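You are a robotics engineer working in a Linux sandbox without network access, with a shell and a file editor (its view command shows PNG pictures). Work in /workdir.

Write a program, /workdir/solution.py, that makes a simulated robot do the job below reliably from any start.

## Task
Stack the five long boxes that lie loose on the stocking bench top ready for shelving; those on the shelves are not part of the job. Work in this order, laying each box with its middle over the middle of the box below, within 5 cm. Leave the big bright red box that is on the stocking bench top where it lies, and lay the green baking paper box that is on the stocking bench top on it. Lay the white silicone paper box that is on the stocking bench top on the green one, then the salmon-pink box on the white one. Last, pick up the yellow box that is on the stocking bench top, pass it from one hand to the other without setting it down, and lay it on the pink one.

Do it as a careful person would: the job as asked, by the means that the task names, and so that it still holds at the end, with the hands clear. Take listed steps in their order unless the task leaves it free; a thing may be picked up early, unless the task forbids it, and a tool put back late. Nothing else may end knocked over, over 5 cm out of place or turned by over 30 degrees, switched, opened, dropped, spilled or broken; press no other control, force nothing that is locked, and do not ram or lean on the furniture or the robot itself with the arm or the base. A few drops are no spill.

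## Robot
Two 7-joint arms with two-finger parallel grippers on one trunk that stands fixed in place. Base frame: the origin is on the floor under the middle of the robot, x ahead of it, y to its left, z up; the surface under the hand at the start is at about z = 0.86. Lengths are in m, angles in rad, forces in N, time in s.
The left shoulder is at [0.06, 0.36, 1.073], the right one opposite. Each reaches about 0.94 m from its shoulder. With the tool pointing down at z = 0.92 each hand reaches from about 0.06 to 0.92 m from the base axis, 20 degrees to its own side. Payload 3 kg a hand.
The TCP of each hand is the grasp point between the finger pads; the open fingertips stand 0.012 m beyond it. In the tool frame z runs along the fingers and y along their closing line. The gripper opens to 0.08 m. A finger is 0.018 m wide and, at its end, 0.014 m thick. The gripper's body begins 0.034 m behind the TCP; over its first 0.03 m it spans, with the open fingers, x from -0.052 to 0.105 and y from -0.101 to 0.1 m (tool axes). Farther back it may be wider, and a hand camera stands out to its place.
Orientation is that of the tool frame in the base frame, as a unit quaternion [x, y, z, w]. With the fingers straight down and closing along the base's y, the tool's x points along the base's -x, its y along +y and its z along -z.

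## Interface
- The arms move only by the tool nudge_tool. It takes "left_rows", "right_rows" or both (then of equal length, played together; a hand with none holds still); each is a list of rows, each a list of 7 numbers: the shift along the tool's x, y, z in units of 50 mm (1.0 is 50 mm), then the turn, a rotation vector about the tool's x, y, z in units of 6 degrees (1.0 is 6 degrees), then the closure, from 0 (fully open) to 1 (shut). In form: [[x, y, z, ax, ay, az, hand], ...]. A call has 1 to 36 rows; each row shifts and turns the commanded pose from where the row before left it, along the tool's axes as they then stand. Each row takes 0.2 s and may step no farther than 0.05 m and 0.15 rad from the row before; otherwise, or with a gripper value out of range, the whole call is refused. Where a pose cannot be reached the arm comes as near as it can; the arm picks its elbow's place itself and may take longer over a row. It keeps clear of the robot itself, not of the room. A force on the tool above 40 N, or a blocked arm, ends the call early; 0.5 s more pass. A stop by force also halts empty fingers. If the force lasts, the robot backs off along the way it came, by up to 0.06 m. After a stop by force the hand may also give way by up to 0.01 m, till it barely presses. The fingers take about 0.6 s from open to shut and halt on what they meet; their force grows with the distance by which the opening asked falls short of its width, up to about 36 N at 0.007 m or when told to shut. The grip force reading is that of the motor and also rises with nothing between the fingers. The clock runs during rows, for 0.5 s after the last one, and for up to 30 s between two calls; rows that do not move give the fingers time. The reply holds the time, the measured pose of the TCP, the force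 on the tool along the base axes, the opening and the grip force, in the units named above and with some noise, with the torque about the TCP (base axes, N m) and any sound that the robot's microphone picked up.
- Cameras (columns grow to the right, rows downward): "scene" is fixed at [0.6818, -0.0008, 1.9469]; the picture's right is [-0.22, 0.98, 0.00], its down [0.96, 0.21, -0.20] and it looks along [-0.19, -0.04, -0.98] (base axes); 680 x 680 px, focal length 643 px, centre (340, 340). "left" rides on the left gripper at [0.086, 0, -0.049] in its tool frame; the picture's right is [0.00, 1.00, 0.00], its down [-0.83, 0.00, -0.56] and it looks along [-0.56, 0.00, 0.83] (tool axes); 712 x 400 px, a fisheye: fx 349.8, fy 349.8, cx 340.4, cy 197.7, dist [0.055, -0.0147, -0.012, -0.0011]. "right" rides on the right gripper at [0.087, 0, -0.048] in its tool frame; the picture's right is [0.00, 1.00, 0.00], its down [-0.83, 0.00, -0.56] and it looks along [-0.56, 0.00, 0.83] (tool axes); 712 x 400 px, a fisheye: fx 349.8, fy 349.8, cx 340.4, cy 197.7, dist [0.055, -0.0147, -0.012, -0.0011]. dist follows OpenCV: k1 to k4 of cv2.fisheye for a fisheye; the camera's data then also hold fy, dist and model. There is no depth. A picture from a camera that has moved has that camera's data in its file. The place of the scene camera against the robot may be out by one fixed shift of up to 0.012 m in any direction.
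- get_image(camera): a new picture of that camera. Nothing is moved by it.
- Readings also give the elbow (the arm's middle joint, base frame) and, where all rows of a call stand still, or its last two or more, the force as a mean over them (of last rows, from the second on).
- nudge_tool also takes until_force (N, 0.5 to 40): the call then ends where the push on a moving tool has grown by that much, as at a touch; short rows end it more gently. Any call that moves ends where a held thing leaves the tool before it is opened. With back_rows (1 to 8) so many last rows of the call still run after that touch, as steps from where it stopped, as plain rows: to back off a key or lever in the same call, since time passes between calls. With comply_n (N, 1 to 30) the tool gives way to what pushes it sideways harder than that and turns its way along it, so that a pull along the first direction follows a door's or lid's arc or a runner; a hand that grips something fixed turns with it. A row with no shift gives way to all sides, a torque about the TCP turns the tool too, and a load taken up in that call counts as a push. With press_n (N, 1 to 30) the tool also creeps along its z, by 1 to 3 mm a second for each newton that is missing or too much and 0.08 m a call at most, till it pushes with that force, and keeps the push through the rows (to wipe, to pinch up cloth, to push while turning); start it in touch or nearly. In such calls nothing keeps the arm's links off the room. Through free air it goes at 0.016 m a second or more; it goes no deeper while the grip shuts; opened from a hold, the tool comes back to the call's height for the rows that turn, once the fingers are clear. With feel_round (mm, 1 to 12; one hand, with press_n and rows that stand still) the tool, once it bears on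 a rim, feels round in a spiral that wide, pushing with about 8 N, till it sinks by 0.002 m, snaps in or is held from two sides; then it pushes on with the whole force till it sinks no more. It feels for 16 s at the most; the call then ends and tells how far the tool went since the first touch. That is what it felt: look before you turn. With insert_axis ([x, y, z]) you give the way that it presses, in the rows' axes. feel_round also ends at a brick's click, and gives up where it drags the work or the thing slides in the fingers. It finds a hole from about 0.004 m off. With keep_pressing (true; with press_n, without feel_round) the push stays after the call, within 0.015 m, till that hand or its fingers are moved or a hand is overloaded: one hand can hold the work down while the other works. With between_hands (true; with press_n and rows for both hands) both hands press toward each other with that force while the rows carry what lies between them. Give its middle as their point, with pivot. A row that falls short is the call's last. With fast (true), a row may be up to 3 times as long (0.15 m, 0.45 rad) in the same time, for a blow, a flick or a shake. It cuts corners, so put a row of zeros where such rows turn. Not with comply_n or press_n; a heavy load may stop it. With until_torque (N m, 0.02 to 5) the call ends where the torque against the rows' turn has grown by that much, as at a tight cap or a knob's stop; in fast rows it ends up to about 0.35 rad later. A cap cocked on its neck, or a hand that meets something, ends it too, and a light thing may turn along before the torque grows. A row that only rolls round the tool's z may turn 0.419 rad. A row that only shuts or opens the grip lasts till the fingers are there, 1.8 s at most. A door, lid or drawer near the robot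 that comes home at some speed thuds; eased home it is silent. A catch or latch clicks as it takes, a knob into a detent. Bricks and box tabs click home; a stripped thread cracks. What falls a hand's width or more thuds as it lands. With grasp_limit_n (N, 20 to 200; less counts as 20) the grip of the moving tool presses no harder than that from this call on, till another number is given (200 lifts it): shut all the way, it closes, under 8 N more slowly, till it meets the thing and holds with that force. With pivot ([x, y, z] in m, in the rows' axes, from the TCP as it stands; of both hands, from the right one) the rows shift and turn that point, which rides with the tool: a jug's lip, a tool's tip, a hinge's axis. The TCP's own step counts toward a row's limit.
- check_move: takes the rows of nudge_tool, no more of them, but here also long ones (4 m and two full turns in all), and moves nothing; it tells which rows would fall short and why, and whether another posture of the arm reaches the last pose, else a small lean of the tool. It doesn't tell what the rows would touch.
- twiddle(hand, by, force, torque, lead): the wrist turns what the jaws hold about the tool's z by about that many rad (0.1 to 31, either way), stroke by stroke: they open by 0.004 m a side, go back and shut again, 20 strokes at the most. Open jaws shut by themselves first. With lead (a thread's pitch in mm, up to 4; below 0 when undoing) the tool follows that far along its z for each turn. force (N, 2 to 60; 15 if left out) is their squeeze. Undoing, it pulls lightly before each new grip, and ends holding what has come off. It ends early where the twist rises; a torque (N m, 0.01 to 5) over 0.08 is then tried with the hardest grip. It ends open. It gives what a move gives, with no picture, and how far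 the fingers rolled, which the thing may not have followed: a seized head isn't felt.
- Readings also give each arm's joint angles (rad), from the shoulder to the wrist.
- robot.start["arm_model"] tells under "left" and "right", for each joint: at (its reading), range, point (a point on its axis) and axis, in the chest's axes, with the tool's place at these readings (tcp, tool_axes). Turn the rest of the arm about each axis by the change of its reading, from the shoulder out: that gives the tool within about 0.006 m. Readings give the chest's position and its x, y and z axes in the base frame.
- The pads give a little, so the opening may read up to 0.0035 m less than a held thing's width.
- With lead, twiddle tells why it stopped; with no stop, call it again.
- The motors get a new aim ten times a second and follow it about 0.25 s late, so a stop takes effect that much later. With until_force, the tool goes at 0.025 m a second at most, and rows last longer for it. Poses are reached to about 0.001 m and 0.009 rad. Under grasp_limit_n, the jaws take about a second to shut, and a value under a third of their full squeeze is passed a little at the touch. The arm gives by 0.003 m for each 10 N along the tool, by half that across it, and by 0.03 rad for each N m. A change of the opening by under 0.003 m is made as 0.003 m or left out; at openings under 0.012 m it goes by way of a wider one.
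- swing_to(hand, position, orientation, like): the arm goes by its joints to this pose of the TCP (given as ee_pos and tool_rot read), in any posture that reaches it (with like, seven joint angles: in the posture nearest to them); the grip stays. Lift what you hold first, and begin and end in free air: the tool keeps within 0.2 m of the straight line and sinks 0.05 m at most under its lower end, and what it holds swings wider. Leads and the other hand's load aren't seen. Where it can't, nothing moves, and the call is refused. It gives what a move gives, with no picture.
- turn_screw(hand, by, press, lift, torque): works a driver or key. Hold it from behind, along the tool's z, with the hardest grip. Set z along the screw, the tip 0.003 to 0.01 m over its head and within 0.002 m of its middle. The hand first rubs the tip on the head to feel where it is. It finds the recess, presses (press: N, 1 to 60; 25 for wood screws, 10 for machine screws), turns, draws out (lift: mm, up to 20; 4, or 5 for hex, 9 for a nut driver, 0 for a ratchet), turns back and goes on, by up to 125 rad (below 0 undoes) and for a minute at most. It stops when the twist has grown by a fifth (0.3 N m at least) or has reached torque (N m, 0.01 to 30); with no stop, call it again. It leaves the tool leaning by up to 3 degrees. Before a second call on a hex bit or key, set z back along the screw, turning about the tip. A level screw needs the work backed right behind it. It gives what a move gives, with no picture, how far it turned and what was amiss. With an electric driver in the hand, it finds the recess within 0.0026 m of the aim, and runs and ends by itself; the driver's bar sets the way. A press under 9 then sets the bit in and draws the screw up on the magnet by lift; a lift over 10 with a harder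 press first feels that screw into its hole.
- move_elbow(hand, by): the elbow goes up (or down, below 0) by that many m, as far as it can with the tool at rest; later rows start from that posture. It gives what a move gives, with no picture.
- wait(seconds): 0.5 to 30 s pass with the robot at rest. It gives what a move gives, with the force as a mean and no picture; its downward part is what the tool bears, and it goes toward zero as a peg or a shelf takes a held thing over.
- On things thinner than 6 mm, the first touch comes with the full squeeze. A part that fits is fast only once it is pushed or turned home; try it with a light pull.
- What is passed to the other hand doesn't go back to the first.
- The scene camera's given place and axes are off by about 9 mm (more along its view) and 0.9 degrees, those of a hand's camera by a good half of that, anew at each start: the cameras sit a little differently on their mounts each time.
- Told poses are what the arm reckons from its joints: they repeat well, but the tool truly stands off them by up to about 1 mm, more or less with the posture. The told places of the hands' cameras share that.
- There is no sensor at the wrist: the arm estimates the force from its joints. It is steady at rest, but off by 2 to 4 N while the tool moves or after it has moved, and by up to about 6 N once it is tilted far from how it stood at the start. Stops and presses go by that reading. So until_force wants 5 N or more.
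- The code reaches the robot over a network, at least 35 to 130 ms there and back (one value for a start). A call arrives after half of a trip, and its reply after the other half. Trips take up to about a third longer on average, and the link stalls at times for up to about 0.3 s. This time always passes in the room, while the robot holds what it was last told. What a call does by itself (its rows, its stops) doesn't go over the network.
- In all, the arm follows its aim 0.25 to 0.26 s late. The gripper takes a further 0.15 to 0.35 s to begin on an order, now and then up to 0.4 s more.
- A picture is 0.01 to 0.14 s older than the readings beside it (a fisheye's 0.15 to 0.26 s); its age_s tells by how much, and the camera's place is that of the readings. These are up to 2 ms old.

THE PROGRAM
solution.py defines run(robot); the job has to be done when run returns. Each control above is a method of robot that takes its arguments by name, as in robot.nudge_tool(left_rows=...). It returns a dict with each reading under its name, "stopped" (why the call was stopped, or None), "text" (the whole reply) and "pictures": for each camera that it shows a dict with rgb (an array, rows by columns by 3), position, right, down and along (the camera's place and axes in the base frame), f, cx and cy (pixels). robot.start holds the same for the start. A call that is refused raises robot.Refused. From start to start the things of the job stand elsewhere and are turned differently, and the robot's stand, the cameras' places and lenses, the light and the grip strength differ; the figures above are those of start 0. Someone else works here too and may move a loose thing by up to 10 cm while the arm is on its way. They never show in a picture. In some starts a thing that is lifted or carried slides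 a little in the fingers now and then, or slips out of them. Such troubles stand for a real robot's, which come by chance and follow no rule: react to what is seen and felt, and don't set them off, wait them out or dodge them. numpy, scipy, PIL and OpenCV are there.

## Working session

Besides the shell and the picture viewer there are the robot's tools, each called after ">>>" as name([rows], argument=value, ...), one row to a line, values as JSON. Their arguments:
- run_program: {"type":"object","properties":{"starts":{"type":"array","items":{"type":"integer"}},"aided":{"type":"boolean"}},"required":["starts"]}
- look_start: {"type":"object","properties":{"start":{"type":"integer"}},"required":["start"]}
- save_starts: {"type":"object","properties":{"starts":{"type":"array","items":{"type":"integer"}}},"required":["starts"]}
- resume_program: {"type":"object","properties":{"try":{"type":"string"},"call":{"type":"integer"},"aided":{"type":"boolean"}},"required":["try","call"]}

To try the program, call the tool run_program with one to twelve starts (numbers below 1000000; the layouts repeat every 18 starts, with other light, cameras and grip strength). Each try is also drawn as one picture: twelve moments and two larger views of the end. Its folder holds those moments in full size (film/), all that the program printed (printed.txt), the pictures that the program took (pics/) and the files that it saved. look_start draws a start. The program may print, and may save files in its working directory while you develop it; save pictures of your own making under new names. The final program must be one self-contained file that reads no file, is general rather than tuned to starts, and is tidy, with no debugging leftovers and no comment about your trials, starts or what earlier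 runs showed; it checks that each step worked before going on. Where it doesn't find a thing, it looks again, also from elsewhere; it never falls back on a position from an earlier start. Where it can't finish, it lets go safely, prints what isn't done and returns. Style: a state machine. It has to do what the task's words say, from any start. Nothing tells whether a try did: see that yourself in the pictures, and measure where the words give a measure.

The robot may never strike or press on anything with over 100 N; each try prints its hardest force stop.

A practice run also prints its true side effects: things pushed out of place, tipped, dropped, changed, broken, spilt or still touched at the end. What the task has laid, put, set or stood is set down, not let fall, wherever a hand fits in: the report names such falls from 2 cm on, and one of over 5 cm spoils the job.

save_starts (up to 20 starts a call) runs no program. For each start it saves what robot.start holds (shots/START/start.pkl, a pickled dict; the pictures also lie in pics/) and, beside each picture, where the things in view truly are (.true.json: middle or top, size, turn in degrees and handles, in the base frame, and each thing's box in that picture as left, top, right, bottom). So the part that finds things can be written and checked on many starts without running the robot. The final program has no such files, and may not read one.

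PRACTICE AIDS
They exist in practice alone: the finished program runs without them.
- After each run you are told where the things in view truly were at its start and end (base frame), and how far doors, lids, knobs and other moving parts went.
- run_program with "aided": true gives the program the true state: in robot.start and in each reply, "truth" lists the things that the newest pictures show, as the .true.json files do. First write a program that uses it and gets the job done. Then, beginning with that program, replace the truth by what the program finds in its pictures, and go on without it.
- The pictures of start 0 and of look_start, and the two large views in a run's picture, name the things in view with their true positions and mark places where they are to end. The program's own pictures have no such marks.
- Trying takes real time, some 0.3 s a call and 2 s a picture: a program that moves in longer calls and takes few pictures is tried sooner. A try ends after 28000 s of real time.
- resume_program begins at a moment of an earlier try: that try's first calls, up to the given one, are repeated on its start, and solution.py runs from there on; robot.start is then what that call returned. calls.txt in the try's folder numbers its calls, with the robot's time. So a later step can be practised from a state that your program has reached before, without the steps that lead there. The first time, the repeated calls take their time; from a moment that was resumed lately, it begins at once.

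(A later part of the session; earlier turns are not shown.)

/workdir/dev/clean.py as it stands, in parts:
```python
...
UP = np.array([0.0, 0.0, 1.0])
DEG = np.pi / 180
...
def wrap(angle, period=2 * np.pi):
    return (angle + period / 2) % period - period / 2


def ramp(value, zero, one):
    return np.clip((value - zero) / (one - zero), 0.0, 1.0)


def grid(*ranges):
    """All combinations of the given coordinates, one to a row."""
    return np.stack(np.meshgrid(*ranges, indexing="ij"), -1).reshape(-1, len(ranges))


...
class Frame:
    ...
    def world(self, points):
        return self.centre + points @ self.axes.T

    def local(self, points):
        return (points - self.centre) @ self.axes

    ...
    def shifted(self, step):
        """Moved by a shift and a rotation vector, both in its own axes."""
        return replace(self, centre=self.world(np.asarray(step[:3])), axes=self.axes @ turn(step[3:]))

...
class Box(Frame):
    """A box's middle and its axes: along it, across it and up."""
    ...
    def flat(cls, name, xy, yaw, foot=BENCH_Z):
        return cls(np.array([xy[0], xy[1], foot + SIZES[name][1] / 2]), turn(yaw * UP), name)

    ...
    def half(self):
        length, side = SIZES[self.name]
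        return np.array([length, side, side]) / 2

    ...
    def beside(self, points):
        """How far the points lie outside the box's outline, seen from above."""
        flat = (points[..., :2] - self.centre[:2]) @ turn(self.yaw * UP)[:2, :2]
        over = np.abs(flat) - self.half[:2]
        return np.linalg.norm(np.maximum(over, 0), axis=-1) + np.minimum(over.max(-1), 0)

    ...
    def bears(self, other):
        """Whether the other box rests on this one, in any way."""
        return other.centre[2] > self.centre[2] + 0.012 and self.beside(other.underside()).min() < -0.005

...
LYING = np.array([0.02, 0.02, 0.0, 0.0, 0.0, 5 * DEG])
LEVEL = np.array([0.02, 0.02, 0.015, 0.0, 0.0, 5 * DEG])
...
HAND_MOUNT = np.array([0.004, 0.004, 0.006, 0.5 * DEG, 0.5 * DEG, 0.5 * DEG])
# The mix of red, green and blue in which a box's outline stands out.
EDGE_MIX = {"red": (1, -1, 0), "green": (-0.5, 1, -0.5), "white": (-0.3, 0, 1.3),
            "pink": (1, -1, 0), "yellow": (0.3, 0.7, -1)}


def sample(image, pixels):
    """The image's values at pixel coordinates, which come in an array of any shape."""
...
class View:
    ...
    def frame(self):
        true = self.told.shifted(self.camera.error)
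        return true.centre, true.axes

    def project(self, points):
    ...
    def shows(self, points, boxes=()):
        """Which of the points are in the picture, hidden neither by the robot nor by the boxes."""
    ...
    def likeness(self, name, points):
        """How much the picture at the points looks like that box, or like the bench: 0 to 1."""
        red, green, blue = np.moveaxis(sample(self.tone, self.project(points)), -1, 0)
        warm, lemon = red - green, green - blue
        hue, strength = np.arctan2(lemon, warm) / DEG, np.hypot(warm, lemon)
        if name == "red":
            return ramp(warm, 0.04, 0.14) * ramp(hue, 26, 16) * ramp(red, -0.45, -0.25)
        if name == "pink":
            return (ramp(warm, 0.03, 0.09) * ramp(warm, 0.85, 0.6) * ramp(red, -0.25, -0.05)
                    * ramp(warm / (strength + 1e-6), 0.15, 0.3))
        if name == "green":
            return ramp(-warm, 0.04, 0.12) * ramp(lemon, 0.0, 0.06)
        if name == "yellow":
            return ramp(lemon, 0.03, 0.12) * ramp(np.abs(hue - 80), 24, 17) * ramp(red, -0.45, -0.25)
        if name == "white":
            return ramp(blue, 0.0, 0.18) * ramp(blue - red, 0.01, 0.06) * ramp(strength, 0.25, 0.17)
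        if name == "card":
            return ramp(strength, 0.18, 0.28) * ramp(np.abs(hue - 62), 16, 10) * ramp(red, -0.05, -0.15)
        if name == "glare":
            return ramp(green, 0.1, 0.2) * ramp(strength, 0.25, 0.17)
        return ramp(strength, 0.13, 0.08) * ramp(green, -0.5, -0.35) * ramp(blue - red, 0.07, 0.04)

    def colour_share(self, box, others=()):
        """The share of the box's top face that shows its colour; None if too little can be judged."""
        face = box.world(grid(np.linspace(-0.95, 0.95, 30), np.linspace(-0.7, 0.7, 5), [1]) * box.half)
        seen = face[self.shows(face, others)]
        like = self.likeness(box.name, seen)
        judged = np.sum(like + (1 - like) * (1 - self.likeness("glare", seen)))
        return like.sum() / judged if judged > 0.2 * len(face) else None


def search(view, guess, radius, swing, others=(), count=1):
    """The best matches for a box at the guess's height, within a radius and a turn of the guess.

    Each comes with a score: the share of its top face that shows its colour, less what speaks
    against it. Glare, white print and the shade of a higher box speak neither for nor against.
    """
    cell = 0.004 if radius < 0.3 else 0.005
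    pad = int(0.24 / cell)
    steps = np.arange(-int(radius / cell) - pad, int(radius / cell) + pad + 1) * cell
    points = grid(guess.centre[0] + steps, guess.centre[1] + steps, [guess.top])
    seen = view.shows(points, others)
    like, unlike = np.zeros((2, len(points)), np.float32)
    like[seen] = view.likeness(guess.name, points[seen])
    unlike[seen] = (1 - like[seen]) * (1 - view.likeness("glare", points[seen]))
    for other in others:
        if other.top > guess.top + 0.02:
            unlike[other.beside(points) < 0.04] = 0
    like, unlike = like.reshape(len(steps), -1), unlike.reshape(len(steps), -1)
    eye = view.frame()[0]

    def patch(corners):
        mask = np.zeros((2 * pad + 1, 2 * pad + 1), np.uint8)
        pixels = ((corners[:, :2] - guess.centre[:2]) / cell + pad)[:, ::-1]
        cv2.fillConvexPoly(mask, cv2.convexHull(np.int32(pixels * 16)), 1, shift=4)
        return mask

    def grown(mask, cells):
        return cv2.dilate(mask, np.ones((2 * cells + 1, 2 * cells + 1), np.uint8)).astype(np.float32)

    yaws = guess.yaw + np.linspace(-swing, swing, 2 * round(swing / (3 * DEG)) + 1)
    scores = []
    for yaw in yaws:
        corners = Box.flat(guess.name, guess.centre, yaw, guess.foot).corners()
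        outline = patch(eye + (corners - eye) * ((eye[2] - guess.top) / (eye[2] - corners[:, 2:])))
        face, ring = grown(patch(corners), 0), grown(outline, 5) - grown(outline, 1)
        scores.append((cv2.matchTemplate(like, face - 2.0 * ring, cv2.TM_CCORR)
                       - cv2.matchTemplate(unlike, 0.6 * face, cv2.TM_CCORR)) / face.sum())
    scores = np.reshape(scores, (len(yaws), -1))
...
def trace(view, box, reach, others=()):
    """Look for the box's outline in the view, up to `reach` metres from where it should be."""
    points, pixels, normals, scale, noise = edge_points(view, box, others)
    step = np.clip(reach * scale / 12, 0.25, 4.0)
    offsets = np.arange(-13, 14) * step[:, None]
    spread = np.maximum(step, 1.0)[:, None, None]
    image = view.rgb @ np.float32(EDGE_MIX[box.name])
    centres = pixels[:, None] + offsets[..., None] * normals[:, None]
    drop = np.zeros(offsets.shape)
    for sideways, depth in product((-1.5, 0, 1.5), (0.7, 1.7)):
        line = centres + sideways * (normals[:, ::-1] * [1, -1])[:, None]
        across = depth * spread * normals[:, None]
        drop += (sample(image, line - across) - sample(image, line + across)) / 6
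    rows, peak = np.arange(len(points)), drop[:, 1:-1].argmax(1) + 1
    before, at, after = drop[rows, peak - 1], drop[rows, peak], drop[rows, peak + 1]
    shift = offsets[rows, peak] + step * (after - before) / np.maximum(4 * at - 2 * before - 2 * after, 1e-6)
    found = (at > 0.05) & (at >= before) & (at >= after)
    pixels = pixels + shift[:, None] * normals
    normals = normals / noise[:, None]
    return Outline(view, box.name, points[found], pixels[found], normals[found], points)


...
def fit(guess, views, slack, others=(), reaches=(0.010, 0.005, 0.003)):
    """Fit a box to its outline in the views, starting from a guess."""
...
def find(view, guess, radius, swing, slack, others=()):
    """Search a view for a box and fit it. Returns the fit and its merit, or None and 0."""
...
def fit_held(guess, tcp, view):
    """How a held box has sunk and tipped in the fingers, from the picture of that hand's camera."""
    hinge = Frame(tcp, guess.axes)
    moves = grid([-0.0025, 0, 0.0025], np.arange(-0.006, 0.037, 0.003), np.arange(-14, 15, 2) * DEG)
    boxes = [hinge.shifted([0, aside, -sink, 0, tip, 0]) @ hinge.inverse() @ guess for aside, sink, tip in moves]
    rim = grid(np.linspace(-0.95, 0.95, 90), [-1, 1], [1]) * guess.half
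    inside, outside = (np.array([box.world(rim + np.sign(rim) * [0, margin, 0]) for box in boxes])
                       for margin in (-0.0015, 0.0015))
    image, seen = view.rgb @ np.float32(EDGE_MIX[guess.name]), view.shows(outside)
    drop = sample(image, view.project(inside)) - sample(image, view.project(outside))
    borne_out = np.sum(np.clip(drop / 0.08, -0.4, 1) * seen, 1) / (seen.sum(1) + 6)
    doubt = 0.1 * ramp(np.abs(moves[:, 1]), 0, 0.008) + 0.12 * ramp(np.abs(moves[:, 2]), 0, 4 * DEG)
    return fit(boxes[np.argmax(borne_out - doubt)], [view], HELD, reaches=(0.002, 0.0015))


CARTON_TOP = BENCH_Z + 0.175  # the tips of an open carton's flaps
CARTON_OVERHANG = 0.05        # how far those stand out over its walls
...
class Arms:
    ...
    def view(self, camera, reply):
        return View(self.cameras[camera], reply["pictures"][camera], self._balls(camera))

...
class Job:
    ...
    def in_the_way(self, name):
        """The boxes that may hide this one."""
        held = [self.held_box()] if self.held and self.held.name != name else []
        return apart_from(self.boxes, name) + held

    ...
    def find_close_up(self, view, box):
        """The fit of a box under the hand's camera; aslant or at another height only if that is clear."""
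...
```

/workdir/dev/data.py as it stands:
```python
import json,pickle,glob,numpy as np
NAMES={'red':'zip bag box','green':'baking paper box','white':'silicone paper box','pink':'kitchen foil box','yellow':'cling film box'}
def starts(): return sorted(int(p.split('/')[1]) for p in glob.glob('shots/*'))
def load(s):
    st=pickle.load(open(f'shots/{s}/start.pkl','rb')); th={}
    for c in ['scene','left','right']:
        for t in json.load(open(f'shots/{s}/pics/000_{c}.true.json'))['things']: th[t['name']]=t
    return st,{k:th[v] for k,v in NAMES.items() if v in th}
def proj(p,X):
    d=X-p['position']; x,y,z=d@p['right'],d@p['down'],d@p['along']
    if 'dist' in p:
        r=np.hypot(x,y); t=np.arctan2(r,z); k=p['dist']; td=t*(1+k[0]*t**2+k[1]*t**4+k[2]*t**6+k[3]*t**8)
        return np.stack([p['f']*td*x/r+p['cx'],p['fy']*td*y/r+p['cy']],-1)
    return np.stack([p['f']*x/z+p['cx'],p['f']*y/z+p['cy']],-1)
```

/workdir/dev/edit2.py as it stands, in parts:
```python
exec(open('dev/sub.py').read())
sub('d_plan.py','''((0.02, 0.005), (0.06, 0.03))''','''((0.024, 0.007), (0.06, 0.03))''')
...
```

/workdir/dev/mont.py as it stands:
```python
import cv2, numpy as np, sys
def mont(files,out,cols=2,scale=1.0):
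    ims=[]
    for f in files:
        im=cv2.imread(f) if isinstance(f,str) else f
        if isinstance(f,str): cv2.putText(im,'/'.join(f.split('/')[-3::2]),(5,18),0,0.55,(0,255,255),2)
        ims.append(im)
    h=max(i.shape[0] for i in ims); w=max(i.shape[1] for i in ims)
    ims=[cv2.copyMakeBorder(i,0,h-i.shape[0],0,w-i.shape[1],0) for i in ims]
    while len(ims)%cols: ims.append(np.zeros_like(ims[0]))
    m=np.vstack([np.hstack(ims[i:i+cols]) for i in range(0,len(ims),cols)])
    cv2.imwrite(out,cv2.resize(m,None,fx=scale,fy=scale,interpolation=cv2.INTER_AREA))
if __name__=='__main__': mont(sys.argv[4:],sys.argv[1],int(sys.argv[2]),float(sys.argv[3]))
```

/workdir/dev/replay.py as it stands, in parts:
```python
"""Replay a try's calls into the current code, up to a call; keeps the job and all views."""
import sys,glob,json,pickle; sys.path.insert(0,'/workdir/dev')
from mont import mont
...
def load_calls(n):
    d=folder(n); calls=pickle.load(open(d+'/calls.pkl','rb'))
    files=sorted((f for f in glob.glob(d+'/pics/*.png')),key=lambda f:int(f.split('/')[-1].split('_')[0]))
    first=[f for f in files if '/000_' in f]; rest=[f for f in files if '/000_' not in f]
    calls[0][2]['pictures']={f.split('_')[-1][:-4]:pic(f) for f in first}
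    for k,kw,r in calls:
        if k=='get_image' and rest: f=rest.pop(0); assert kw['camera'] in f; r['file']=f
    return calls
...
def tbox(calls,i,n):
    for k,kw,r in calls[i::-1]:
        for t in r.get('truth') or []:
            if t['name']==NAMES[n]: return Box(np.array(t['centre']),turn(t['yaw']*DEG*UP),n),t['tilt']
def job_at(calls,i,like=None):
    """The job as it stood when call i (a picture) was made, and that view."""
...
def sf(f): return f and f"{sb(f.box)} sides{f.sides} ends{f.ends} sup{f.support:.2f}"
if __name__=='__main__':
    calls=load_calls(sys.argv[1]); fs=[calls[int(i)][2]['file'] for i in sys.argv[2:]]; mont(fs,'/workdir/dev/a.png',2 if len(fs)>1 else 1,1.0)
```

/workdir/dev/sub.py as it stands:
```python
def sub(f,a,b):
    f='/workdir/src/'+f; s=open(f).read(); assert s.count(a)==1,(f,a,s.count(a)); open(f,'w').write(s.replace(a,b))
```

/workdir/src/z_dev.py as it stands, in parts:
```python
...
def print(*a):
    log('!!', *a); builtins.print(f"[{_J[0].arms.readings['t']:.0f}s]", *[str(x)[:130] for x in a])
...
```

```bash
cd /workdir; cat > dev/insp.py <<'EOF'
import sys; sys.path.insert(0,'/workdir/dev')
from replay import *
RUNS=['41:1','41:2','41:3','41:4','42:310','42:312','42:314','42:316','42:319']
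def rolls(n):
    """Per roll: name, true tilt, true box, the calls of its inspect pictures, of the next scene and sight pictures."""
    calls=load_calls(n); out=[]; name=None; cur=None
    for i,(k,kw,r) in enumerate(calls):
        st=r.get('state')
        if not st or 'file' not in r: continue
        if st['held']: name=st['held'][2]; cur=None
        if st['at']=='inspect':
            if cur is None: cur=dict(run=n,name=name,inspect=[],scene=None,sight=None,calls=calls); out.append(cur)
            cur['inspect'].append(i)
        elif cur and st['at']=='plan' and cur['scene'] is None:
            cur['scene']=i; b,t=tbox(calls,i,name); p=Box(*st['boxes'][name],name)
            cur['guess']=p; cur['tilt']=180 if t%90 else t
            cur['true']=p.shifted([0,-0.003,0,0,0,0]) if t%90 else Box.flat(name,b.centre,p.yaw+wrap(b.yaw-p.yaw,np.pi))
        elif cur and st['at']=='sight' and cur['sight'] is None and np.linalg.norm(calls[i-1][2].get(kw['camera']+'_ee_pos',[0,0,0])[:2]-cur['true'].centre[:2])<0.06: cur['sight']=i
    return [c for c in out if c['scene']]
def strip(view,box,up,cell=0.001,pad=0.008):
    """The face with that outward direction (own axes), unrolled."""
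    up=np.array(up,float); across=np.cross(up,[1,0,0]); xs=np.arange(-box.half[0]-pad,box.half[0]+pad,cell)
    g=grid(xs,np.arange(-box.half[1]-pad,box.half[1]+pad,cell))
    P=box.world(g[:,:1]*[1,0,0]+g[:,1:]*across+up*box.half[1])
    im=sample(np.float32(view.lens['rgb']),view.project(P)); im[~view.shows(P)]*=0.35
    return np.uint8(im.reshape(len(xs),-1,3).transpose(1,0,2)[::-1,:,::-1])
if __name__=='__main__':
    rows=[]
    for n in sys.argv[2:]:
      for c in rolls(n):
        if c['name']!=sys.argv[1]: continue
        b=c['true']; ims=[strip(job_at(c['calls'],c['scene'])[1],b,UP)]
        for i in c['inspect']:
            v=job_at(c['calls'],i)[1]; s=np.sign(b.local(v.frame()[0])[1])
            if len(ims)==1: ims.append(strip(v,b,UP))
            ims.append(strip(v,b,[0,s,0]))
        ims+=[np.zeros_like(ims[0])]*(4-len(ims))
        f=np.hstack([cv2.resize(x,(340,66)) for x in ims]); cv2.putText(f,f"{c['scene']} {c['tilt']}",(2,12),0,.4,(255,0,0),1); rows.append(f)
    cv2.imwrite('/workdir/dev/a.png',np.vstack(rows))
EOF
python3 dev/insp.py white 42:312 42:314 42:316 42:319
```

```text
(no output)
```

View /workdir/dev/a.png

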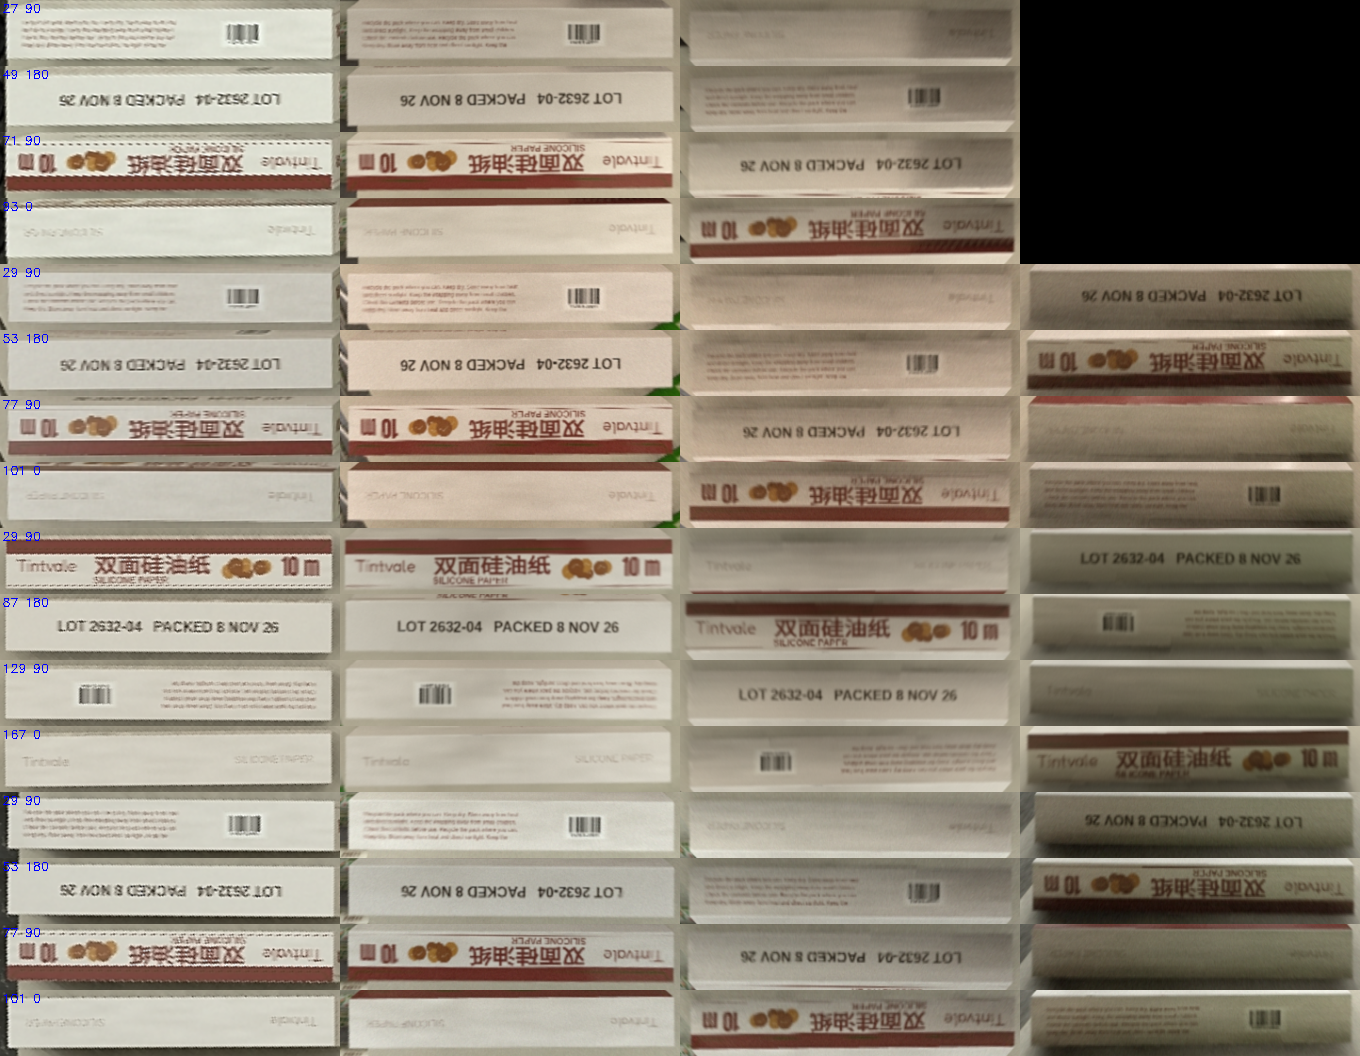

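```bash
cd /workdir; cp dev/clean.py dev/clean_old.py; cat > dev/edit3.py <<'EOF'
exec(open('dev/sub.py').read())
sub('b_vision.py','''# The mix of red, green and blue in which a box's outline stands out.
EDGE_MIX = {"red": (1, -1, 0), "green": (-0.5, 1, -0.5), "white": (-0.3, 0, 1.3),
            "pink": (1, -1, 0), "yellow": (0.3, 0.7, -1)}
''','''# The mix of red, green and blue in which a box's outline stands out; and one for the band on its front.
EDGE_MIXES = {"red": [(1, -1, 0)], "green": [(-0.5, 1, -0.5)], "white": [(-0.3, 0, 1.3), (0.5, -0.5, 0)],
              "pink": [(1, -1, 0)], "yellow": [(0.3, 0.7, -1), (-0.5, 0, 0.5)]}
''')
sub('b_vision.py','''    def colour_share(self, box, others=()):
''','''    def unlikeness(self, name, points):
        """How much the picture speaks against that box. Glare does not, nor does the box's own print."""
        doubt = (1 - self.likeness(name, points)) * (1 - self.likeness("glare", points))
        return doubt * (1 - self.likeness(BANDS[name], points)) if name in BANDS else doubt

    def contrast(self, name, inside, outside):
        """How the box's colours fall off between two sets of pixels, as a mean over the first axis."""
        change = np.mean(sample(self.rgb, inside) - sample(self.rgb, outside), axis=0)
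        return np.max(change @ np.transpose(EDGE_MIXES[name]), axis=-1)

    def colour_share(self, box, others=()):
''')
sub('b_vision.py','''        judged = np.sum(like + (1 - like) * (1 - self.likeness("glare", seen)))
''','''        judged = np.sum(like + self.unlikeness(box.name, seen))
''')
sub('b_vision.py','''    unlike[seen] = (1 - like[seen]) * (1 - view.likeness("glare", points[seen]))
''','''    unlike[seen] = view.unlikeness(guess.name, points[seen])
''')
sub('b_vision.py','''    against it. Glare, white print and the shade of a higher box speak neither for nor against.
''','''    against it. The shade of a higher box speaks neither for nor against.
''')
sub('b_vision.py','''        if name == "card":
''','''        if name == "maroon":
            return ramp(warm, 0.15, 0.3) * ramp(hue, 26, 16) * ramp(red, 0.05, -0.1)
        if name == "teal":
            return ramp(blue - red, 0.05, 0.15) * ramp(-warm, 0.04, 0.12)
        if name == "card":
''')
sub('b_vision.py','''# The mix of red''','''BANDS = {"white": "maroon", "yellow": "teal"}  # the colour of the band and the print on a box's front
# The mix of red''')
sub('b_vision.py','''    spread = np.maximum(step, 1.0)[:, None, None]
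    image = view.rgb @ np.float32(EDGE_MIX[box.name])
    centres = pixels[:, None] + offsets[..., None] * normals[:, None]
    drop = np.zeros(offsets.shape)
    for sideways, depth in product((-1.5, 0, 1.5), (0.7, 1.7)):
        line = centres + sideways * (normals[:, ::-1] * [1, -1])[:, None]
        across = depth * spread * normals[:, None]
        drop += (sample(image, line - across) - sample(image, line + across)) / 6
''','''    sideways, depth = grid([-1.5, 0, 1.5], [0.7, 1.7]).T[..., None, None, None]
    lines = pixels[:, None] + offsets[..., None] * normals[:, None] + sideways * normals[:, None, ::-1] * [1, -1]
    across = depth * np.maximum(step, 1.0)[:, None, None] * normals[:, None]
    drop = view.contrast(box.name, lines - across, lines + across)
''')
sub('b_vision.py','''    image, seen = view.rgb @ np.float32(EDGE_MIX[guess.name]), view.shows(outside)
    drop = sample(image, view.project(inside)) - sample(image, view.project(outside))
''','''    drop, seen = view.contrast(guess.name, view.project(inside)[None], view.project(outside)[None]), view.shows(outside)
''')
sub('b_vision.py','''CARTON_TOP = ''','''def bottom_print(view, box, face, others):
    """How clearly a long face (-1, 1: the sides, 0: the top) shows the one dark line that a box's bottom bears."""
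    normal = np.array([0.0, face, 1 - abs(face)])
    along, across = np.hsplit(grid(np.linspace(-0.9, 0.9, 180) * box.half[0], np.arange(-0.022, 0.023, 0.002)), 2)
    points = box.world(along * [1, 0, 0] + across * np.cross(normal, [1, 0, 0]) + box.half[1] * normal)
    brightness = np.log(sample(view.rgb, view.project(points)).max(1) + 0.05).reshape(12, -1, 23).mean(1)
    seen = view.shows(points, others).reshape(12, -1).mean(1) > 0.9
    bands = (brightness[:, 2:] + brightness[:, 1:-1] + brightness[:, :-2]) / 3
    darker = (np.minimum(bands[:, :-10], bands[:, 10:]) - bands[:, 5:-5]) * seen[:, None]
    return np.max(np.sort(darker[2:-2], axis=0)[2] - np.maximum(darker[[0, -1]].min(0), 0))


CARTON_TOP = ''')
EOF
python3 dev/edit3.py; cat src/[a-e]_*.py > dev/clean.py
cat > dev/t_insp.py <<'EOF'
import sys; sys.path.insert(0,'dev')
from insp import *
for n in RUNS[int(sys.argv[1])::2]:
    for c in rolls(n):
        b=c['true']; name=c['name']; s=f"{n} {name[0]} {c['tilt']:3d} "
        def e(f): return 'None        ' if not f else '%3.0f,%3.0f s%.2f'%(*(b.local(f.box.centre)[:2]*1000),f.support)
        job,v=job_at(c['calls'],c['scene']); job.planner=None
        f,m=find(v,Box.flat(name,(0.6,-0.08),0.),0.7,90*DEG,LEVEL,job.in_the_way(name)); s+=f'scene {e(f)} m{m:.2f} '
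        if c['sight']: job,v=job_at(c['calls'],c['sight']); s+='sight '+e(job.find_close_up(v,b))+' '
        else: s+=' '*19
        for i in c['inspect']:
            job,v=job_at(c['calls'],i); f=job.find_close_up(v,c['guess']); g=f.box if f else c['guess']; side=np.sign(g.local(v.frame()[0])[1])
            s+=f"| {e(f)} top {bottom_print(v,g,0,job.in_the_way(name)):5.2f} side {bottom_print(v,g,side,job.in_the_way(name)):5.2f} "
        print(s,flush=True)
EOF
(python3 dev/t_insp.py 0 > dev/c1.txt &  python3 dev/t_insp.py 1 > dev/c2.txt; wait); cat dev/c1.txt dev/c2.txt | awk '$2=="w"||$2=="y"' | sort -k2,3 -s | sed 's/scene//; s/sight//; s/top//g; s/side//g; s/  */ /g'
```

```text
42:314 w 0 -2, -2 s1.00 m0.73 | -1, -1 s0.97 -0.00 0.02 | 0, -1 s1.00 -0.01 -0.05 
42:319 w 0 3, 0 s1.00 m0.73 | 1, -0 s1.00 -0.01 -0.01 | 2, 2 s1.00 -0.01 -0.09 
42:312 w 0 -1, -1 s1.00 m0.74 | -1, 0 s1.00 -0.01 0.01 
42:316 w 0 -1, -1 s1.00 m0.77 | -3, -1 s1.00 -0.02 -0.04 | -1, 1 s1.00 -0.01 -0.02 
42:314 w 90 -3, -3 s1.00 m0.73 1, -1 s1.00 | -0, -1 s0.95 0.01 -0.04 | 1, 1 s1.00 0.03 0.14 
42:314 w 90 None m0.00 1, -2 s1.00 | None -0.02 0.14 | 1, -0 s0.90 -0.02 -0.07 
42:319 w 90 3, -0 s1.00 m0.69 3, 0 s1.00 | 1, -1 s1.00 0.04 -0.04 | 2, 2 s1.00 0.02 0.09 
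42:319 w 90 None m0.00 0, 0 s1.00 | None -0.02 0.22 | None 0.02 -0.08 
42:312 w 90 1, -1 s0.99 m0.72 -1, -1 s1.00 | -0, -1 s1.00 0.03 -0.05 
42:312 w 90 None m0.00 -3, -1 s1.00 | None -0.02 0.19 
42:316 w 90 None m0.00 1, -2 s0.91 | -2, -4 s0.92 -0.05 -0.06 | 1, 1 s0.93 0.00 0.15 
42:316 w 90 -1, -1 s1.00 m0.63 -2, -1 s1.00 | -2, -1 s1.00 0.02 0.14 | -0, 0 s1.00 0.01 -0.07 
42:314 w 180 -2, -3 s0.95 m0.58 0, -2 s1.00 | -1, -1 s0.97 0.29 -0.04 | 0, -1 s1.00 0.25 -0.05 
42:319 w 180 3, -0 s1.00 m0.62 2, -1 s1.00 | 1, -1 s1.00 0.29 -0.01 | 2, 1 s1.00 0.23 -0.06 
42:312 w 180 2, 1 s0.99 m0.69 -2, -1 s1.00 | -0, 0 s1.00 0.29 -0.04 
42:316 w 180 -1, 0 s1.00 m0.61 -0, 0 s1.00 | -2, 0 s0.97 0.26 -0.00 | -1, 2 s1.00 0.21 -0.07 
41:1 y 0 -0, -1 s1.00 m0.93 | -0, -1 s0.92 -0.01 0.05 | -0, -0 s1.00 -0.03 -0.03 
41:3 y 0 0, 1 s1.00 m0.90 | 2, -0 s0.92 -0.00 -0.04 | 0, 1 s1.00 -0.03 -0.03 
42:310 y 0 5, 5 s1.00 m0.98 | 1, -2 s1.00 -0.01 -0.00 | 1, -0 s1.00 -0.01 -0.06 
42:319 y 0 -1, 1 s1.00 m0.69 | 1, -1 s1.00 -0.01 -0.05 | -1, 0 s1.00 -0.01 0.01 
41:2 y 0 -1, 0 s0.87 m0.71 | 0, -0 s1.00 -0.02 -0.04 | -0, -0 s0.98 -0.02 -0.02 
41:4 y 0 1, 0 s1.00 m0.98 2, -0 s1.00 | 0, -2 s0.99 -0.00 0.01 | 0, -0 s0.98 -0.02 -0.04 
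42:312 y 0 -1, 0 s1.00 m0.89 | 1, -1 s1.00 -0.01 -0.03 | 0, 1 s0.98 -0.02 -0.01 
41:1 y 90 2, 1 s0.98 m0.34 1, 1 s1.00 | 1, -0 s0.95 -0.01 -0.06 | None 0.12 -0.03 
41:1 y 90 -2, -0 s0.94 m0.34 -1, 0 s1.00 | -0, -0 s0.96 -0.04 0.17 | -1, 0 s0.98 -0.05 -0.06 
41:3 y 90 1, 1 s1.00 m0.90 1, -0 s1.00 | 2, -1 s1.00 0.02 -0.07 | 1, 2 s1.00 0.04 0.14 
41:3 y 90 1, 2 s0.88 m0.37 0, -0 s0.96 | None -0.06 0.18 | 0, 1 s0.99 -0.05 -0.07 
42:310 y 90 6, 5 s1.00 m0.91 2, -0 s1.00 | 1, -2 s1.00 0.02 -0.05 | 1, -0 s1.00 0.01 0.14 
42:310 y 90 6, 7 s0.96 m0.50 2, 0 s1.00 | 1, -1 s0.96 -0.00 0.15 | 0, 1 s0.96 -0.04 -0.08 
42:314 y 90 0, 0 s0.92 m0.34 1, -1 s0.89 | 0, -1 s0.98 -0.02 -0.05 | 1, 1 s0.96 -0.02 0.16 
42:314 y 90 1, -0 s0.98 m0.46 None | 1, -1 s1.00 0.00 -0.07 | None -0.02 0.10 
42:314 y 90 0, -0 s1.00 m0.89 | -0, -1 s1.00 0.01 0.14 | 1, 1 s1.00 0.00 -0.05 
42:319 y 90 -3, -1 s0.94 m0.18 -1, 2 s1.00 | 0, -1 s0.99 -0.04 -0.09 | -2, 0 s0.96 -0.01 0.11 
42:319 y 90 -2, 0 s0.99 m0.62 -0, 1 s1.00 | 0, -1 s1.00 0.02 0.10 | -2, 1 s1.00 0.01 -0.09 
41:2 y 90 -3, -1 s0.88 m0.31 -2, 1 s1.00 | 2, -0 s0.98 -0.02 -0.07 | None 0.04 0.00 
41:2 y 90 -1, 0 s0.89 m0.69 -2, 0 s1.00 | 0, -0 s1.00 0.02 0.21 | -1, 0 s1.00 0.01 -0.05 
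41:4 y 90 1, 0 s1.00 m0.88 -0, -1 s1.00 | -0, -1 s1.00 0.07 -0.05 | -0, 0 s1.00 0.02 0.12 
41:4 y 90 1, 0 s0.98 m0.40 | None 0.00 0.08 | -1, 1 s1.00 0.01 -0.07 
42:312 y 90 -0, -0 s0.98 m0.34 1, 1 s1.00 | 2, -0 s1.00 -0.02 -0.08 | 1, 1 s0.96 0.01 0.15 
42:312 y 90 -0, 1 s1.00 m0.77 0, 1 s1.00 | 1, -0 s1.00 0.02 0.16 | -0, 1 s1.00 0.01 -0.05 
42:316 y 90 -0, 1 s0.90 m0.30 -1, -2 s1.00 | -1, -1 s1.00 -0.04 -0.04 | -0, 1 s0.96 -0.04 0.12 
42:316 y 90 -0, 1 s0.92 m0.75 -1, -2 s1.00 | -2, -2 s1.00 -0.00 0.14 | -0, 1 s1.00 0.02 -0.06 
41:1 y 180 1, -3 s1.00 m0.82 1, -4 s1.00 | 1, -5 s0.98 0.24 -0.07 | 2, -4 s0.96 0.22 -0.06 
41:3 y 180 0,-11 s1.00 m0.98 0,-12 s1.00 | 1,-13 s1.00 0.25 -0.07 | 1,-11 s0.84 0.24 -0.06 
42:310 y 180 6, 8 s0.84 m0.70 2, 0 s1.00 | 1, -1 s1.00 0.23 0.01 | 1, -0 s0.72 0.24 -0.09 
42:314 y 180 0, -1 s0.94 m0.85 0, -1 s0.92 | -0, -0 s0.70 0.23 -0.07 | 1, 1 s1.00 0.22 -0.02 
42:319 y 180 -2, 12 s1.00 m0.86 -1, 12 s1.00 | -0, 10 s0.75 0.21 -0.09 | -1, 12 s1.00 0.22 -0.03 
41:2 y 180 -2,-11 s0.92 m0.79 0, -9 s1.00 | 2,-10 s0.70 0.24 -0.09 | -0,-11 s1.00 0.23 0.00 
41:4 y 180 0, -4 s0.91 m0.81 -2, -6 s1.00 | -1, -6 s1.00 0.23 -0.01 | -1, -5 s0.74 0.24 -0.07 
42:312 y 180 0, -1 s1.00 m0.83 2, -0 s1.00 | 2, -1 s0.72 0.26 -0.10 | 0, 0 s1.00 0.23 0.02 
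42:316 y 180 1, -5 s0.90 m0.77 1, -7 s1.00 | -1, -7 s0.90 0.21 -0.07 | 2, -4 s1.00 0.24 -0.06 
42:316 y 180 1, -0 s0.96 m0.87 | 0, -2 s1.00 0.25 -0.07 | 1, 0 s0.80 0.20 -0.09 
```

```bash
cd /workdir; cat dev/c1.txt dev/c2.txt | awk '$2=="g"||$2=="p"' | sort -k2,3 -s | sed 's/scene//; s/sight//; s/top//g; s/side//g; s/ *-\?[0-9]*, *-\?[0-9]* s/ s/g; s/  */ /g' ; cat > dev/t_front.py <<'EOF'
import sys; sys.path.insert(0,'dev')
from insp import *
for n,sc in (('42:314',77),('42:319',77),('42:312',71),('42:316',29),('42:319',None),('42:316','y')):
    cs=rolls(n); c=next(c for c in cs if c['scene']==sc or (not isinstance(sc,int) and c['name']=='yellow'))
    b=c['true']; name=c['name']
    for i in [c['scene']]+c['inspect']:
        job,v=job_at(c['calls'],i); o=job.in_the_way(name)
        P=b.world(grid(np.linspace(-.97,.97,100),np.linspace(-.9,.9,15),[1])*b.half); P=P[v.shows(P,o)]
        (m,s),=search(v,b,0.13,45*DEG,o); f=fit(m,[v],LYING,o)
        print(n,name,i,'like %.2f unlike %.2f score %.2f'%(v.likeness(name,P).mean(),v.unlikeness(name,P).mean(),s),np.round(b.local(m.centre)[:2]*1000),np.round(b.local(f.box.centre)[:2]*1000),'%.2f'%f.support)
EOF
python3 dev/t_front.py
```

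```text
41:3 g 0 s0.89 m0.72 | s1.00 -0.03 -0.03 | s1.00 -0.01 -0.05 
42:310 g 0 s1.00 m0.91 | s1.00 -0.04 -0.06 
42:319 g 0 s1.00 m0.90 | s0.97 -0.02 -0.06 | s1.00 -0.05 -0.05 
42:312 g 0 s1.00 m0.87 | s1.00 -0.03 -0.05 
41:3 g 90 s0.90 m0.73 s1.00 | s1.00 -0.05 -0.06 | s1.00 -0.03 0.08 
41:3 g 90 s0.89 m0.72 s1.00 | s1.00 -0.01 0.15 | s1.00 0.00 -0.04 
42:310 g 90 s1.00 m0.91 s1.00 | s1.00 -0.07 0.12 
42:310 g 90 s1.00 m0.92 s1.00 | s1.00 -0.03 -0.04 
42:314 g 90 s0.91 m0.78 s1.00 | s1.00 -0.01 -0.03 | s1.00 -0.00 0.07 
42:314 g 90 s0.91 m0.77 s1.00 | s0.99 -0.03 0.14 | s1.00 -0.05 -0.06 
42:319 g 90 s1.00 m0.89 s1.00 | s0.97 -0.04 -0.05 | s1.00 -0.05 0.14 
42:319 g 90 s1.00 m0.91 s1.00 | s0.98 -0.00 0.13 | s1.00 -0.03 -0.04 
42:312 g 90 s0.98 m0.83 s0.96 | s1.00 -0.04 -0.05 | s1.00 -0.02 0.10 
42:312 g 90 s1.00 m0.79 s1.00 | s1.00 -0.04 -0.05 
41:3 g 180 s0.88 m0.75 s1.00 | s1.00 0.22 -0.05 | s1.00 0.23 -0.06 
42:310 g 180 s1.00 m0.98 s1.00 | s1.00 0.22 -0.05 
42:314 g 180 s0.91 m0.82 s1.00 | s1.00 0.22 -0.06 | s1.00 0.23 -0.09 
42:314 g 180 s0.93 m0.84 | s1.00 0.25 -0.08 | s1.00 0.20 -0.05 
42:319 g 180 s1.00 m0.95 s1.00 | s0.97 0.23 -0.06 | s1.00 0.19 -0.07 
42:312 g 180 s0.98 m0.88 s0.96 | s1.00 0.22 -0.06 | s1.00 0.22 -0.04 
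42:314 p 0 s1.00 m0.80 | s1.00 -0.01 -0.05 
42:319 p 0 s1.00 m0.93 | s1.00 -0.01 -0.05 | s1.00 -0.01 -0.08 
42:316 p 0 s0.97 m0.79 | s0.99 -0.02 -0.07 | s1.00 -0.02 -0.03 
42:310 p 90 s1.00 m0.90 s1.00 | s0.98 -0.02 -0.06 | s1.00 -0.01 0.17 
42:310 p 90 s1.00 m0.93 s1.00 | s0.97 -0.01 -0.05 | s1.00 -0.01 0.10 
42:310 p 90 s1.00 m0.87 | s0.96 -0.01 0.15 | s1.00 -0.02 -0.06 
42:314 p 90 s1.00 m0.80 s0.99 | s1.00 -0.01 -0.05 
42:314 p 90 s1.00 m0.81 s1.00 | s1.00 -0.01 0.16 
42:319 p 90 s1.00 m0.87 s1.00 | s1.00 -0.02 -0.04 | s1.00 -0.00 0.16 
42:319 p 90 s1.00 m0.90 s1.00 | s1.00 -0.03 0.17 | s1.00 -0.02 -0.04 
42:316 p 90 s1.00 m0.80 s1.00 | s1.00 -0.01 -0.04 | s1.00 -0.01 0.15 
42:316 p 90 s0.96 m0.78 s1.00 | s0.99 -0.01 0.17 | s1.00 -0.00 -0.04 
42:310 p 180 s1.00 m0.95 s1.00 | s0.86 0.24 -0.06 | s1.00 0.25 -0.06 
42:314 p 180 s1.00 m0.88 s0.99 | s0.98 0.24 -0.06 
42:319 p 180 s1.00 m0.98 s1.00 | s1.00 0.22 -0.06 | s1.00 0.24 -0.07 
42:316 p 180 s1.00 m0.84 s1.00 | s1.00 0.24 -0.05 | s1.00 0.20 -0.07 
42:314 white 77 like 0.40 unlike 0.39 score 0.08 [0. 0.] [-0. -2.] 0.94
42:314 white 73 like 0.38 unlike 0.33 score 0.09 [0. 0.] [-0.  5.] 0.49
42:314 white 75 like 0.38 unlike 0.41 score 0.06 [0. 0.] [ 1. -0.] 0.90
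42:319 white 77 like 0.31 unlike 0.42 score 0.05 [0. 0.] [-0.  1.] 0.97
42:319 white 73 like 0.32 unlike 0.36 score 0.16 [0. 4.] [ 1. 14.] 0.82
42:319 white 75 like 0.30 unlike 0.48 score -0.03 [0. 4.] [1. 1.] 0.75
42:312 white 71 like 0.34 unlike 0.38 score 0.13 [0. 0.] [-2. -0.] 0.96
42:312 white 69 like 0.27 unlike 0.44 score 0.05 [0. 0.] [-1.  1.] 0.97
42:316 white 29 like 0.26 unlike 0.45 score -0.02 [-3. -5.] [-2. -2.] 0.88
42:316 white 25 like 0.26 unlike 0.45 score 0.00 [-3. -5.] [-2. -4.] 0.92
42:316 white 27 like 0.40 unlike 0.37 score 0.06 [0. 0.] [1. 1.] 0.92
42:319 yellow 222 like 0.38 unlike 0.17 score 0.24 [1. 4.] [-2. -0.] 0.94
42:319 yellow 218 like 0.53 unlike 0.13 score 0.47 [0. 0.] [ 0. -1.] 0.99
42:319 yellow 220 like 0.57 unlike 0.13 score 0.72 [ -1. -20.] [ -2. -14.] 0.42
42:316 yellow 307 like 0.38 unlike 0.16 score 0.39 [-2. -9.] [-1. -0.] 0.90
42:316 yellow 303 like 0.54 unlike 0.11 score 0.49 [0. 0.] [-2. -1.] 1.00
42:316 yellow 305 like 0.60 unlike 0.10 score 0.66 [  0. -16.] [ -0. -14.] 0.42
```

```bash
cd /workdir; cat > dev/edit4.py <<'EOF'
exec(open('dev/sub.py').read())
s=open('src/b_vision.py').read()
a=s.index('    def unlikeness('); b=s.index('    def contrast(')
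open('src/b_vision.py','w').write(s[:a]+s[b:])
sub('b_vision.py','''np.sum(like + self.unlikeness(box.name, seen))''','''np.sum(like + (1 - like) * (1 - self.likeness("glare", seen)))''')
sub('b_vision.py','''    against it. The shade of a higher box speaks neither for nor against.
''','''    against it. Glare, white print and the shade of a higher box speak neither for nor against.
''')
sub('b_vision.py','''    like, unlike = np.zeros((2, len(points)), np.float32)
    like[seen] = view.likeness(guess.name, points[seen])
    unlike[seen] = view.unlikeness(guess.name, points[seen])
    for other in others:
        if other.top > guess.top + 0.02:
            unlike[other.beside(points) < 0.04] = 0
    like, unlike = like.reshape(len(steps), -1), unlike.reshape(len(steps), -1)
    eye = view.frame()[0]

''','''    eye = view.frame()[0]

    def chart(name):
        values = np.zeros(len(points), np.float32)
        values[seen] = view.likeness(name, points[seen])
        return values.reshape(len(steps), -1)

''')
sub('b_vision.py','''    yaws = guess.yaw + np.linspace''','''    like = chart(guess.name)
    if guess.name in BANDS:
        like = np.maximum(like, chart(BANDS[guess.name]) * cv2.dilate(like, np.ones((7, 7), np.uint8)))
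    unlike = (1 - like) * (1 - chart("glare")) * seen.reshape(like.shape)
    for other in others:
        if other.top > guess.top + 0.02:
            unlike[other.beside(points).reshape(like.shape) < 0.04] = 0
    yaws = guess.yaw + np.linspace''')
sub('b_vision.py','''ramp(warm, 0.15, 0.3) * ramp(hue, 26, 16) * ramp(red, 0.05, -0.1)''','''ramp(warm, 0.08, 0.18) * ramp(hue, 26, 16) * ramp(red, 0.1, -0.05)''')
sub('b_vision.py','''    bands = (brightness[:, 2:] + brightness[:, 1:-1] + brightness[:, :-2]) / 3
    darker = (np.minimum(bands[:, :-10], bands[:, 10:]) - bands[:, 5:-5]) * seen[:, None]
    return np.max(np.sort(darker[2:-2], axis=0)[2] - np.maximum(darker[[0, -1]].min(0), 0))
''','''    brightness -= brightness[[0, -1]].mean(0)
    bands = (brightness[:, 2:] + brightness[:, 1:-1] + brightness[:, :-2]) / 3
    darker = (np.minimum(bands[:, :-10], bands[:, 10:]) - bands[:, 5:-5]) * seen[:, None]
    return np.sort(darker[2:-2], axis=0)[2].max()
''')
EOF
python3 dev/edit4.py; cat src/[a-e]_*.py > dev/clean.py; sed -i "s/'like %.2f unlike %.2f score %.2f'%(v.likeness(name,P).mean(),v.unlikeness(name,P).mean(),s)/'score %.2f'%s/" dev/t_front.py; python3 dev/t_front.py
cat > dev/t_insp2.py <<'EOF'
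import sys; sys.path.insert(0,'dev')
from insp import *
D=[]
for n in RUNS:
    for c in rolls(n):
        name=c['name']; g=c['guess']; row=[]
        for i in c['inspect']:
            job,v=job_at(c['calls'],i); f=job.find_close_up(v,g); g=f.box if f else g; side=np.sign(g.local(v.frame()[0])[1]); o=job.in_the_way(name)
            row.append((n,i,name,c['tilt'],bool(f),g.centre,g.axes,side,[(b.centre,b.axes,b.name) for b in o]))
        D.append(row)
pickle.dump(D,open('dev/insp.pkl','wb'))
print('not fitted',[r[:4] for row in D for r in row if not r[4]])
EOF
cat > dev/t_insp3.py <<'EOF'
import sys; sys.path.insert(0,'dev')
from insp import *
from collections import defaultdict
C={n:load_calls(n) for n in RUNS}; R=defaultdict(list)
for row in pickle.load(open('dev/insp.pkl','rb')):
    S=[]
    for n,i,name,tilt,ok,c,a,side,o in row:
        v=job_at(C[n],i)[1]; g=Box(c,a,name); o=[Box(*b) for b in o]
        R['top',tilt].append(bottom_print(v,g,0,o)); S.append(bottom_print(v,g,side,o))
    if tilt!=90: R['side',tilt]+=S
    elif len(S)==2: R['side','LOT'].append(max(S)); R['side','lid'].append(min(S))
for k,v in R.items(): v=np.round(np.sort(v),2); print(k,len(v),v[:4],v[-5:])
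EOF
python3 dev/t_insp2.py; python3 dev/t_insp3.py
```

```text
42:314 white 77 score 0.29 [-3. -2.] [-0. -2.] 0.94
42:314 white 73 score 0.39 [0. 0.] [-0.  5.] 0.49
42:314 white 75 score 0.38 [0. 0.] [ 1. -0.] 0.90
42:319 white 77 score 0.15 [0. 0.] [-0.  1.] 0.97
42:319 white 73 score 0.45 [0. 4.] [ 1. 14.] 0.82
42:319 white 75 score 0.19 [0. 4.] [1. 1.] 0.75
42:312 white 71 score 0.33 [0. 4.] [-2. -0.] 0.96
42:312 white 69 score 0.28 [0. 4.] [-1. 13.] 0.65
42:316 white 29 score 0.18 [-3. -5.] [-2. -2.] 0.88
42:316 white 25 score 0.24 [-3. -5.] [-2. -4.] 0.92
42:316 white 27 score 0.37 [0. 0.] [1. 1.] 0.92
42:319 yellow 222 score 0.43 [1. 4.] [-2. -0.] 0.94
42:319 yellow 218 score 0.76 [0. 0.] [ 0. -1.] 0.99
42:319 yellow 220 score 0.80 [-1. -4.] [-2.  0.] 0.96
42:316 yellow 307 score 0.45 [-3. -5.] [-2. -0.] 0.90
42:316 yellow 303 score 0.78 [0. 0.] [-2. -1.] 1.00
42:316 yellow 305 score 0.82 [ 1. -4.] [-0.  1.] 0.96
not fitted [('42:312', 69, 'white', 90)]
('top', 90) 85 [-0.07 -0.06 -0.06 -0.06] [0.04 0.04 0.04 0.04 0.05]
('side', 'LOT') 39 [0.01 0.16 0.16 0.16] [0.26 0.26 0.26 0.28 0.28]
('side', 'lid') 39 [-0.03 -0.02 -0.01 -0.01] [0.01 0.01 0.02 0.02 0.02]
('top', 180) 45 [0.2  0.2  0.2  0.21] [0.26 0.27 0.29 0.3  0.31]
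('side', 180) 45 [-0.13 -0.12 -0.12 -0.11] [0.02 0.02 0.02 0.02 0.03]
('top', 0) 32 [-0.01 -0.01 -0.01 -0.01] [0.01 0.02 0.02 0.02 0.17]
('side', 0) 32 [-0.06 -0.06 -0.06 -0.05] [0.02 0.02 0.02 0.03 0.03]
```

```bash
cd /workdir; python3 - <<'EOF'
exec(open('dev/sub.py').read())
sub('b_vision.py','''ramp(warm, 0.08, 0.18) * ramp(hue, 26, 16) * ramp(red, 0.1, -0.05)''','''ramp(warm, 0.03, 0.1) * ramp(hue, 55, 40) * ramp(red, 0.2, 0.05)''')
EOF
cat src/[a-e]_*.py > dev/clean.py; python3 dev/t_front.py | grep white; cat > dev/t_x.py <<'EOF'
import sys; sys.path.insert(0,'dev')
from insp import *
C={n:load_calls(n) for n in RUNS}; ims=[]
for row in pickle.load(open('dev/insp.pkl','rb')):
    S=[]
    for n,i,name,tilt,ok,c,a,side,o in row:
        v=job_at(C[n],i)[1]; g=Box(c,a,name); o=[Box(*b) for b in o]; S.append((bottom_print(v,g,side,o),n,i,v,g,side))
        if tilt==0 and bottom_print(v,g,0,o)>0.05: print('top',n,i,name); ims.append(cv2.resize(strip(v,g,UP),(680,130)))
    if tilt==90 and len(S)==2 and max(s[0] for s in S)<0.1:
        for s,n,i,v,g,side in S: print('side',n,i,name,s); ims.append(cv2.resize(strip(v,g,[0,side,0]),(680,130)))
cv2.imwrite('dev/a.png',np.vstack(ims))
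EOF
python3 dev/t_x.py
```

```text
42:314 white 77 score 0.48 [-3. -2.] [-0. -2.] 0.94
42:314 white 73 score 0.56 [0. 0.] [-0.  5.] 0.49
42:314 white 75 score 0.58 [0. 0.] [ 1. -0.] 0.90
42:319 white 77 score 0.31 [0. 0.] [-0.  1.] 0.97
42:319 white 73 score 0.61 [0. 4.] [ 1. 14.] 0.82
42:319 white 75 score 0.48 [4. 8.] [ 1. 17.] 0.66
42:312 white 71 score 0.48 [0. 4.] [-2. -0.] 0.96
42:312 white 69 score 0.44 [0. 4.] [-1. 13.] 0.65
42:316 white 29 score 0.33 [-3. -5.] [-2. -2.] 0.88
42:316 white 25 score 0.43 [-3. -5.] [-2. -4.] 0.92
42:316 white 27 score 0.56 [0. 0.] [1. 1.] 0.92
top 41:4 42 yellow
side 42:319 73 white 0.01115874
side 42:319 75 white -0.0013916591
```

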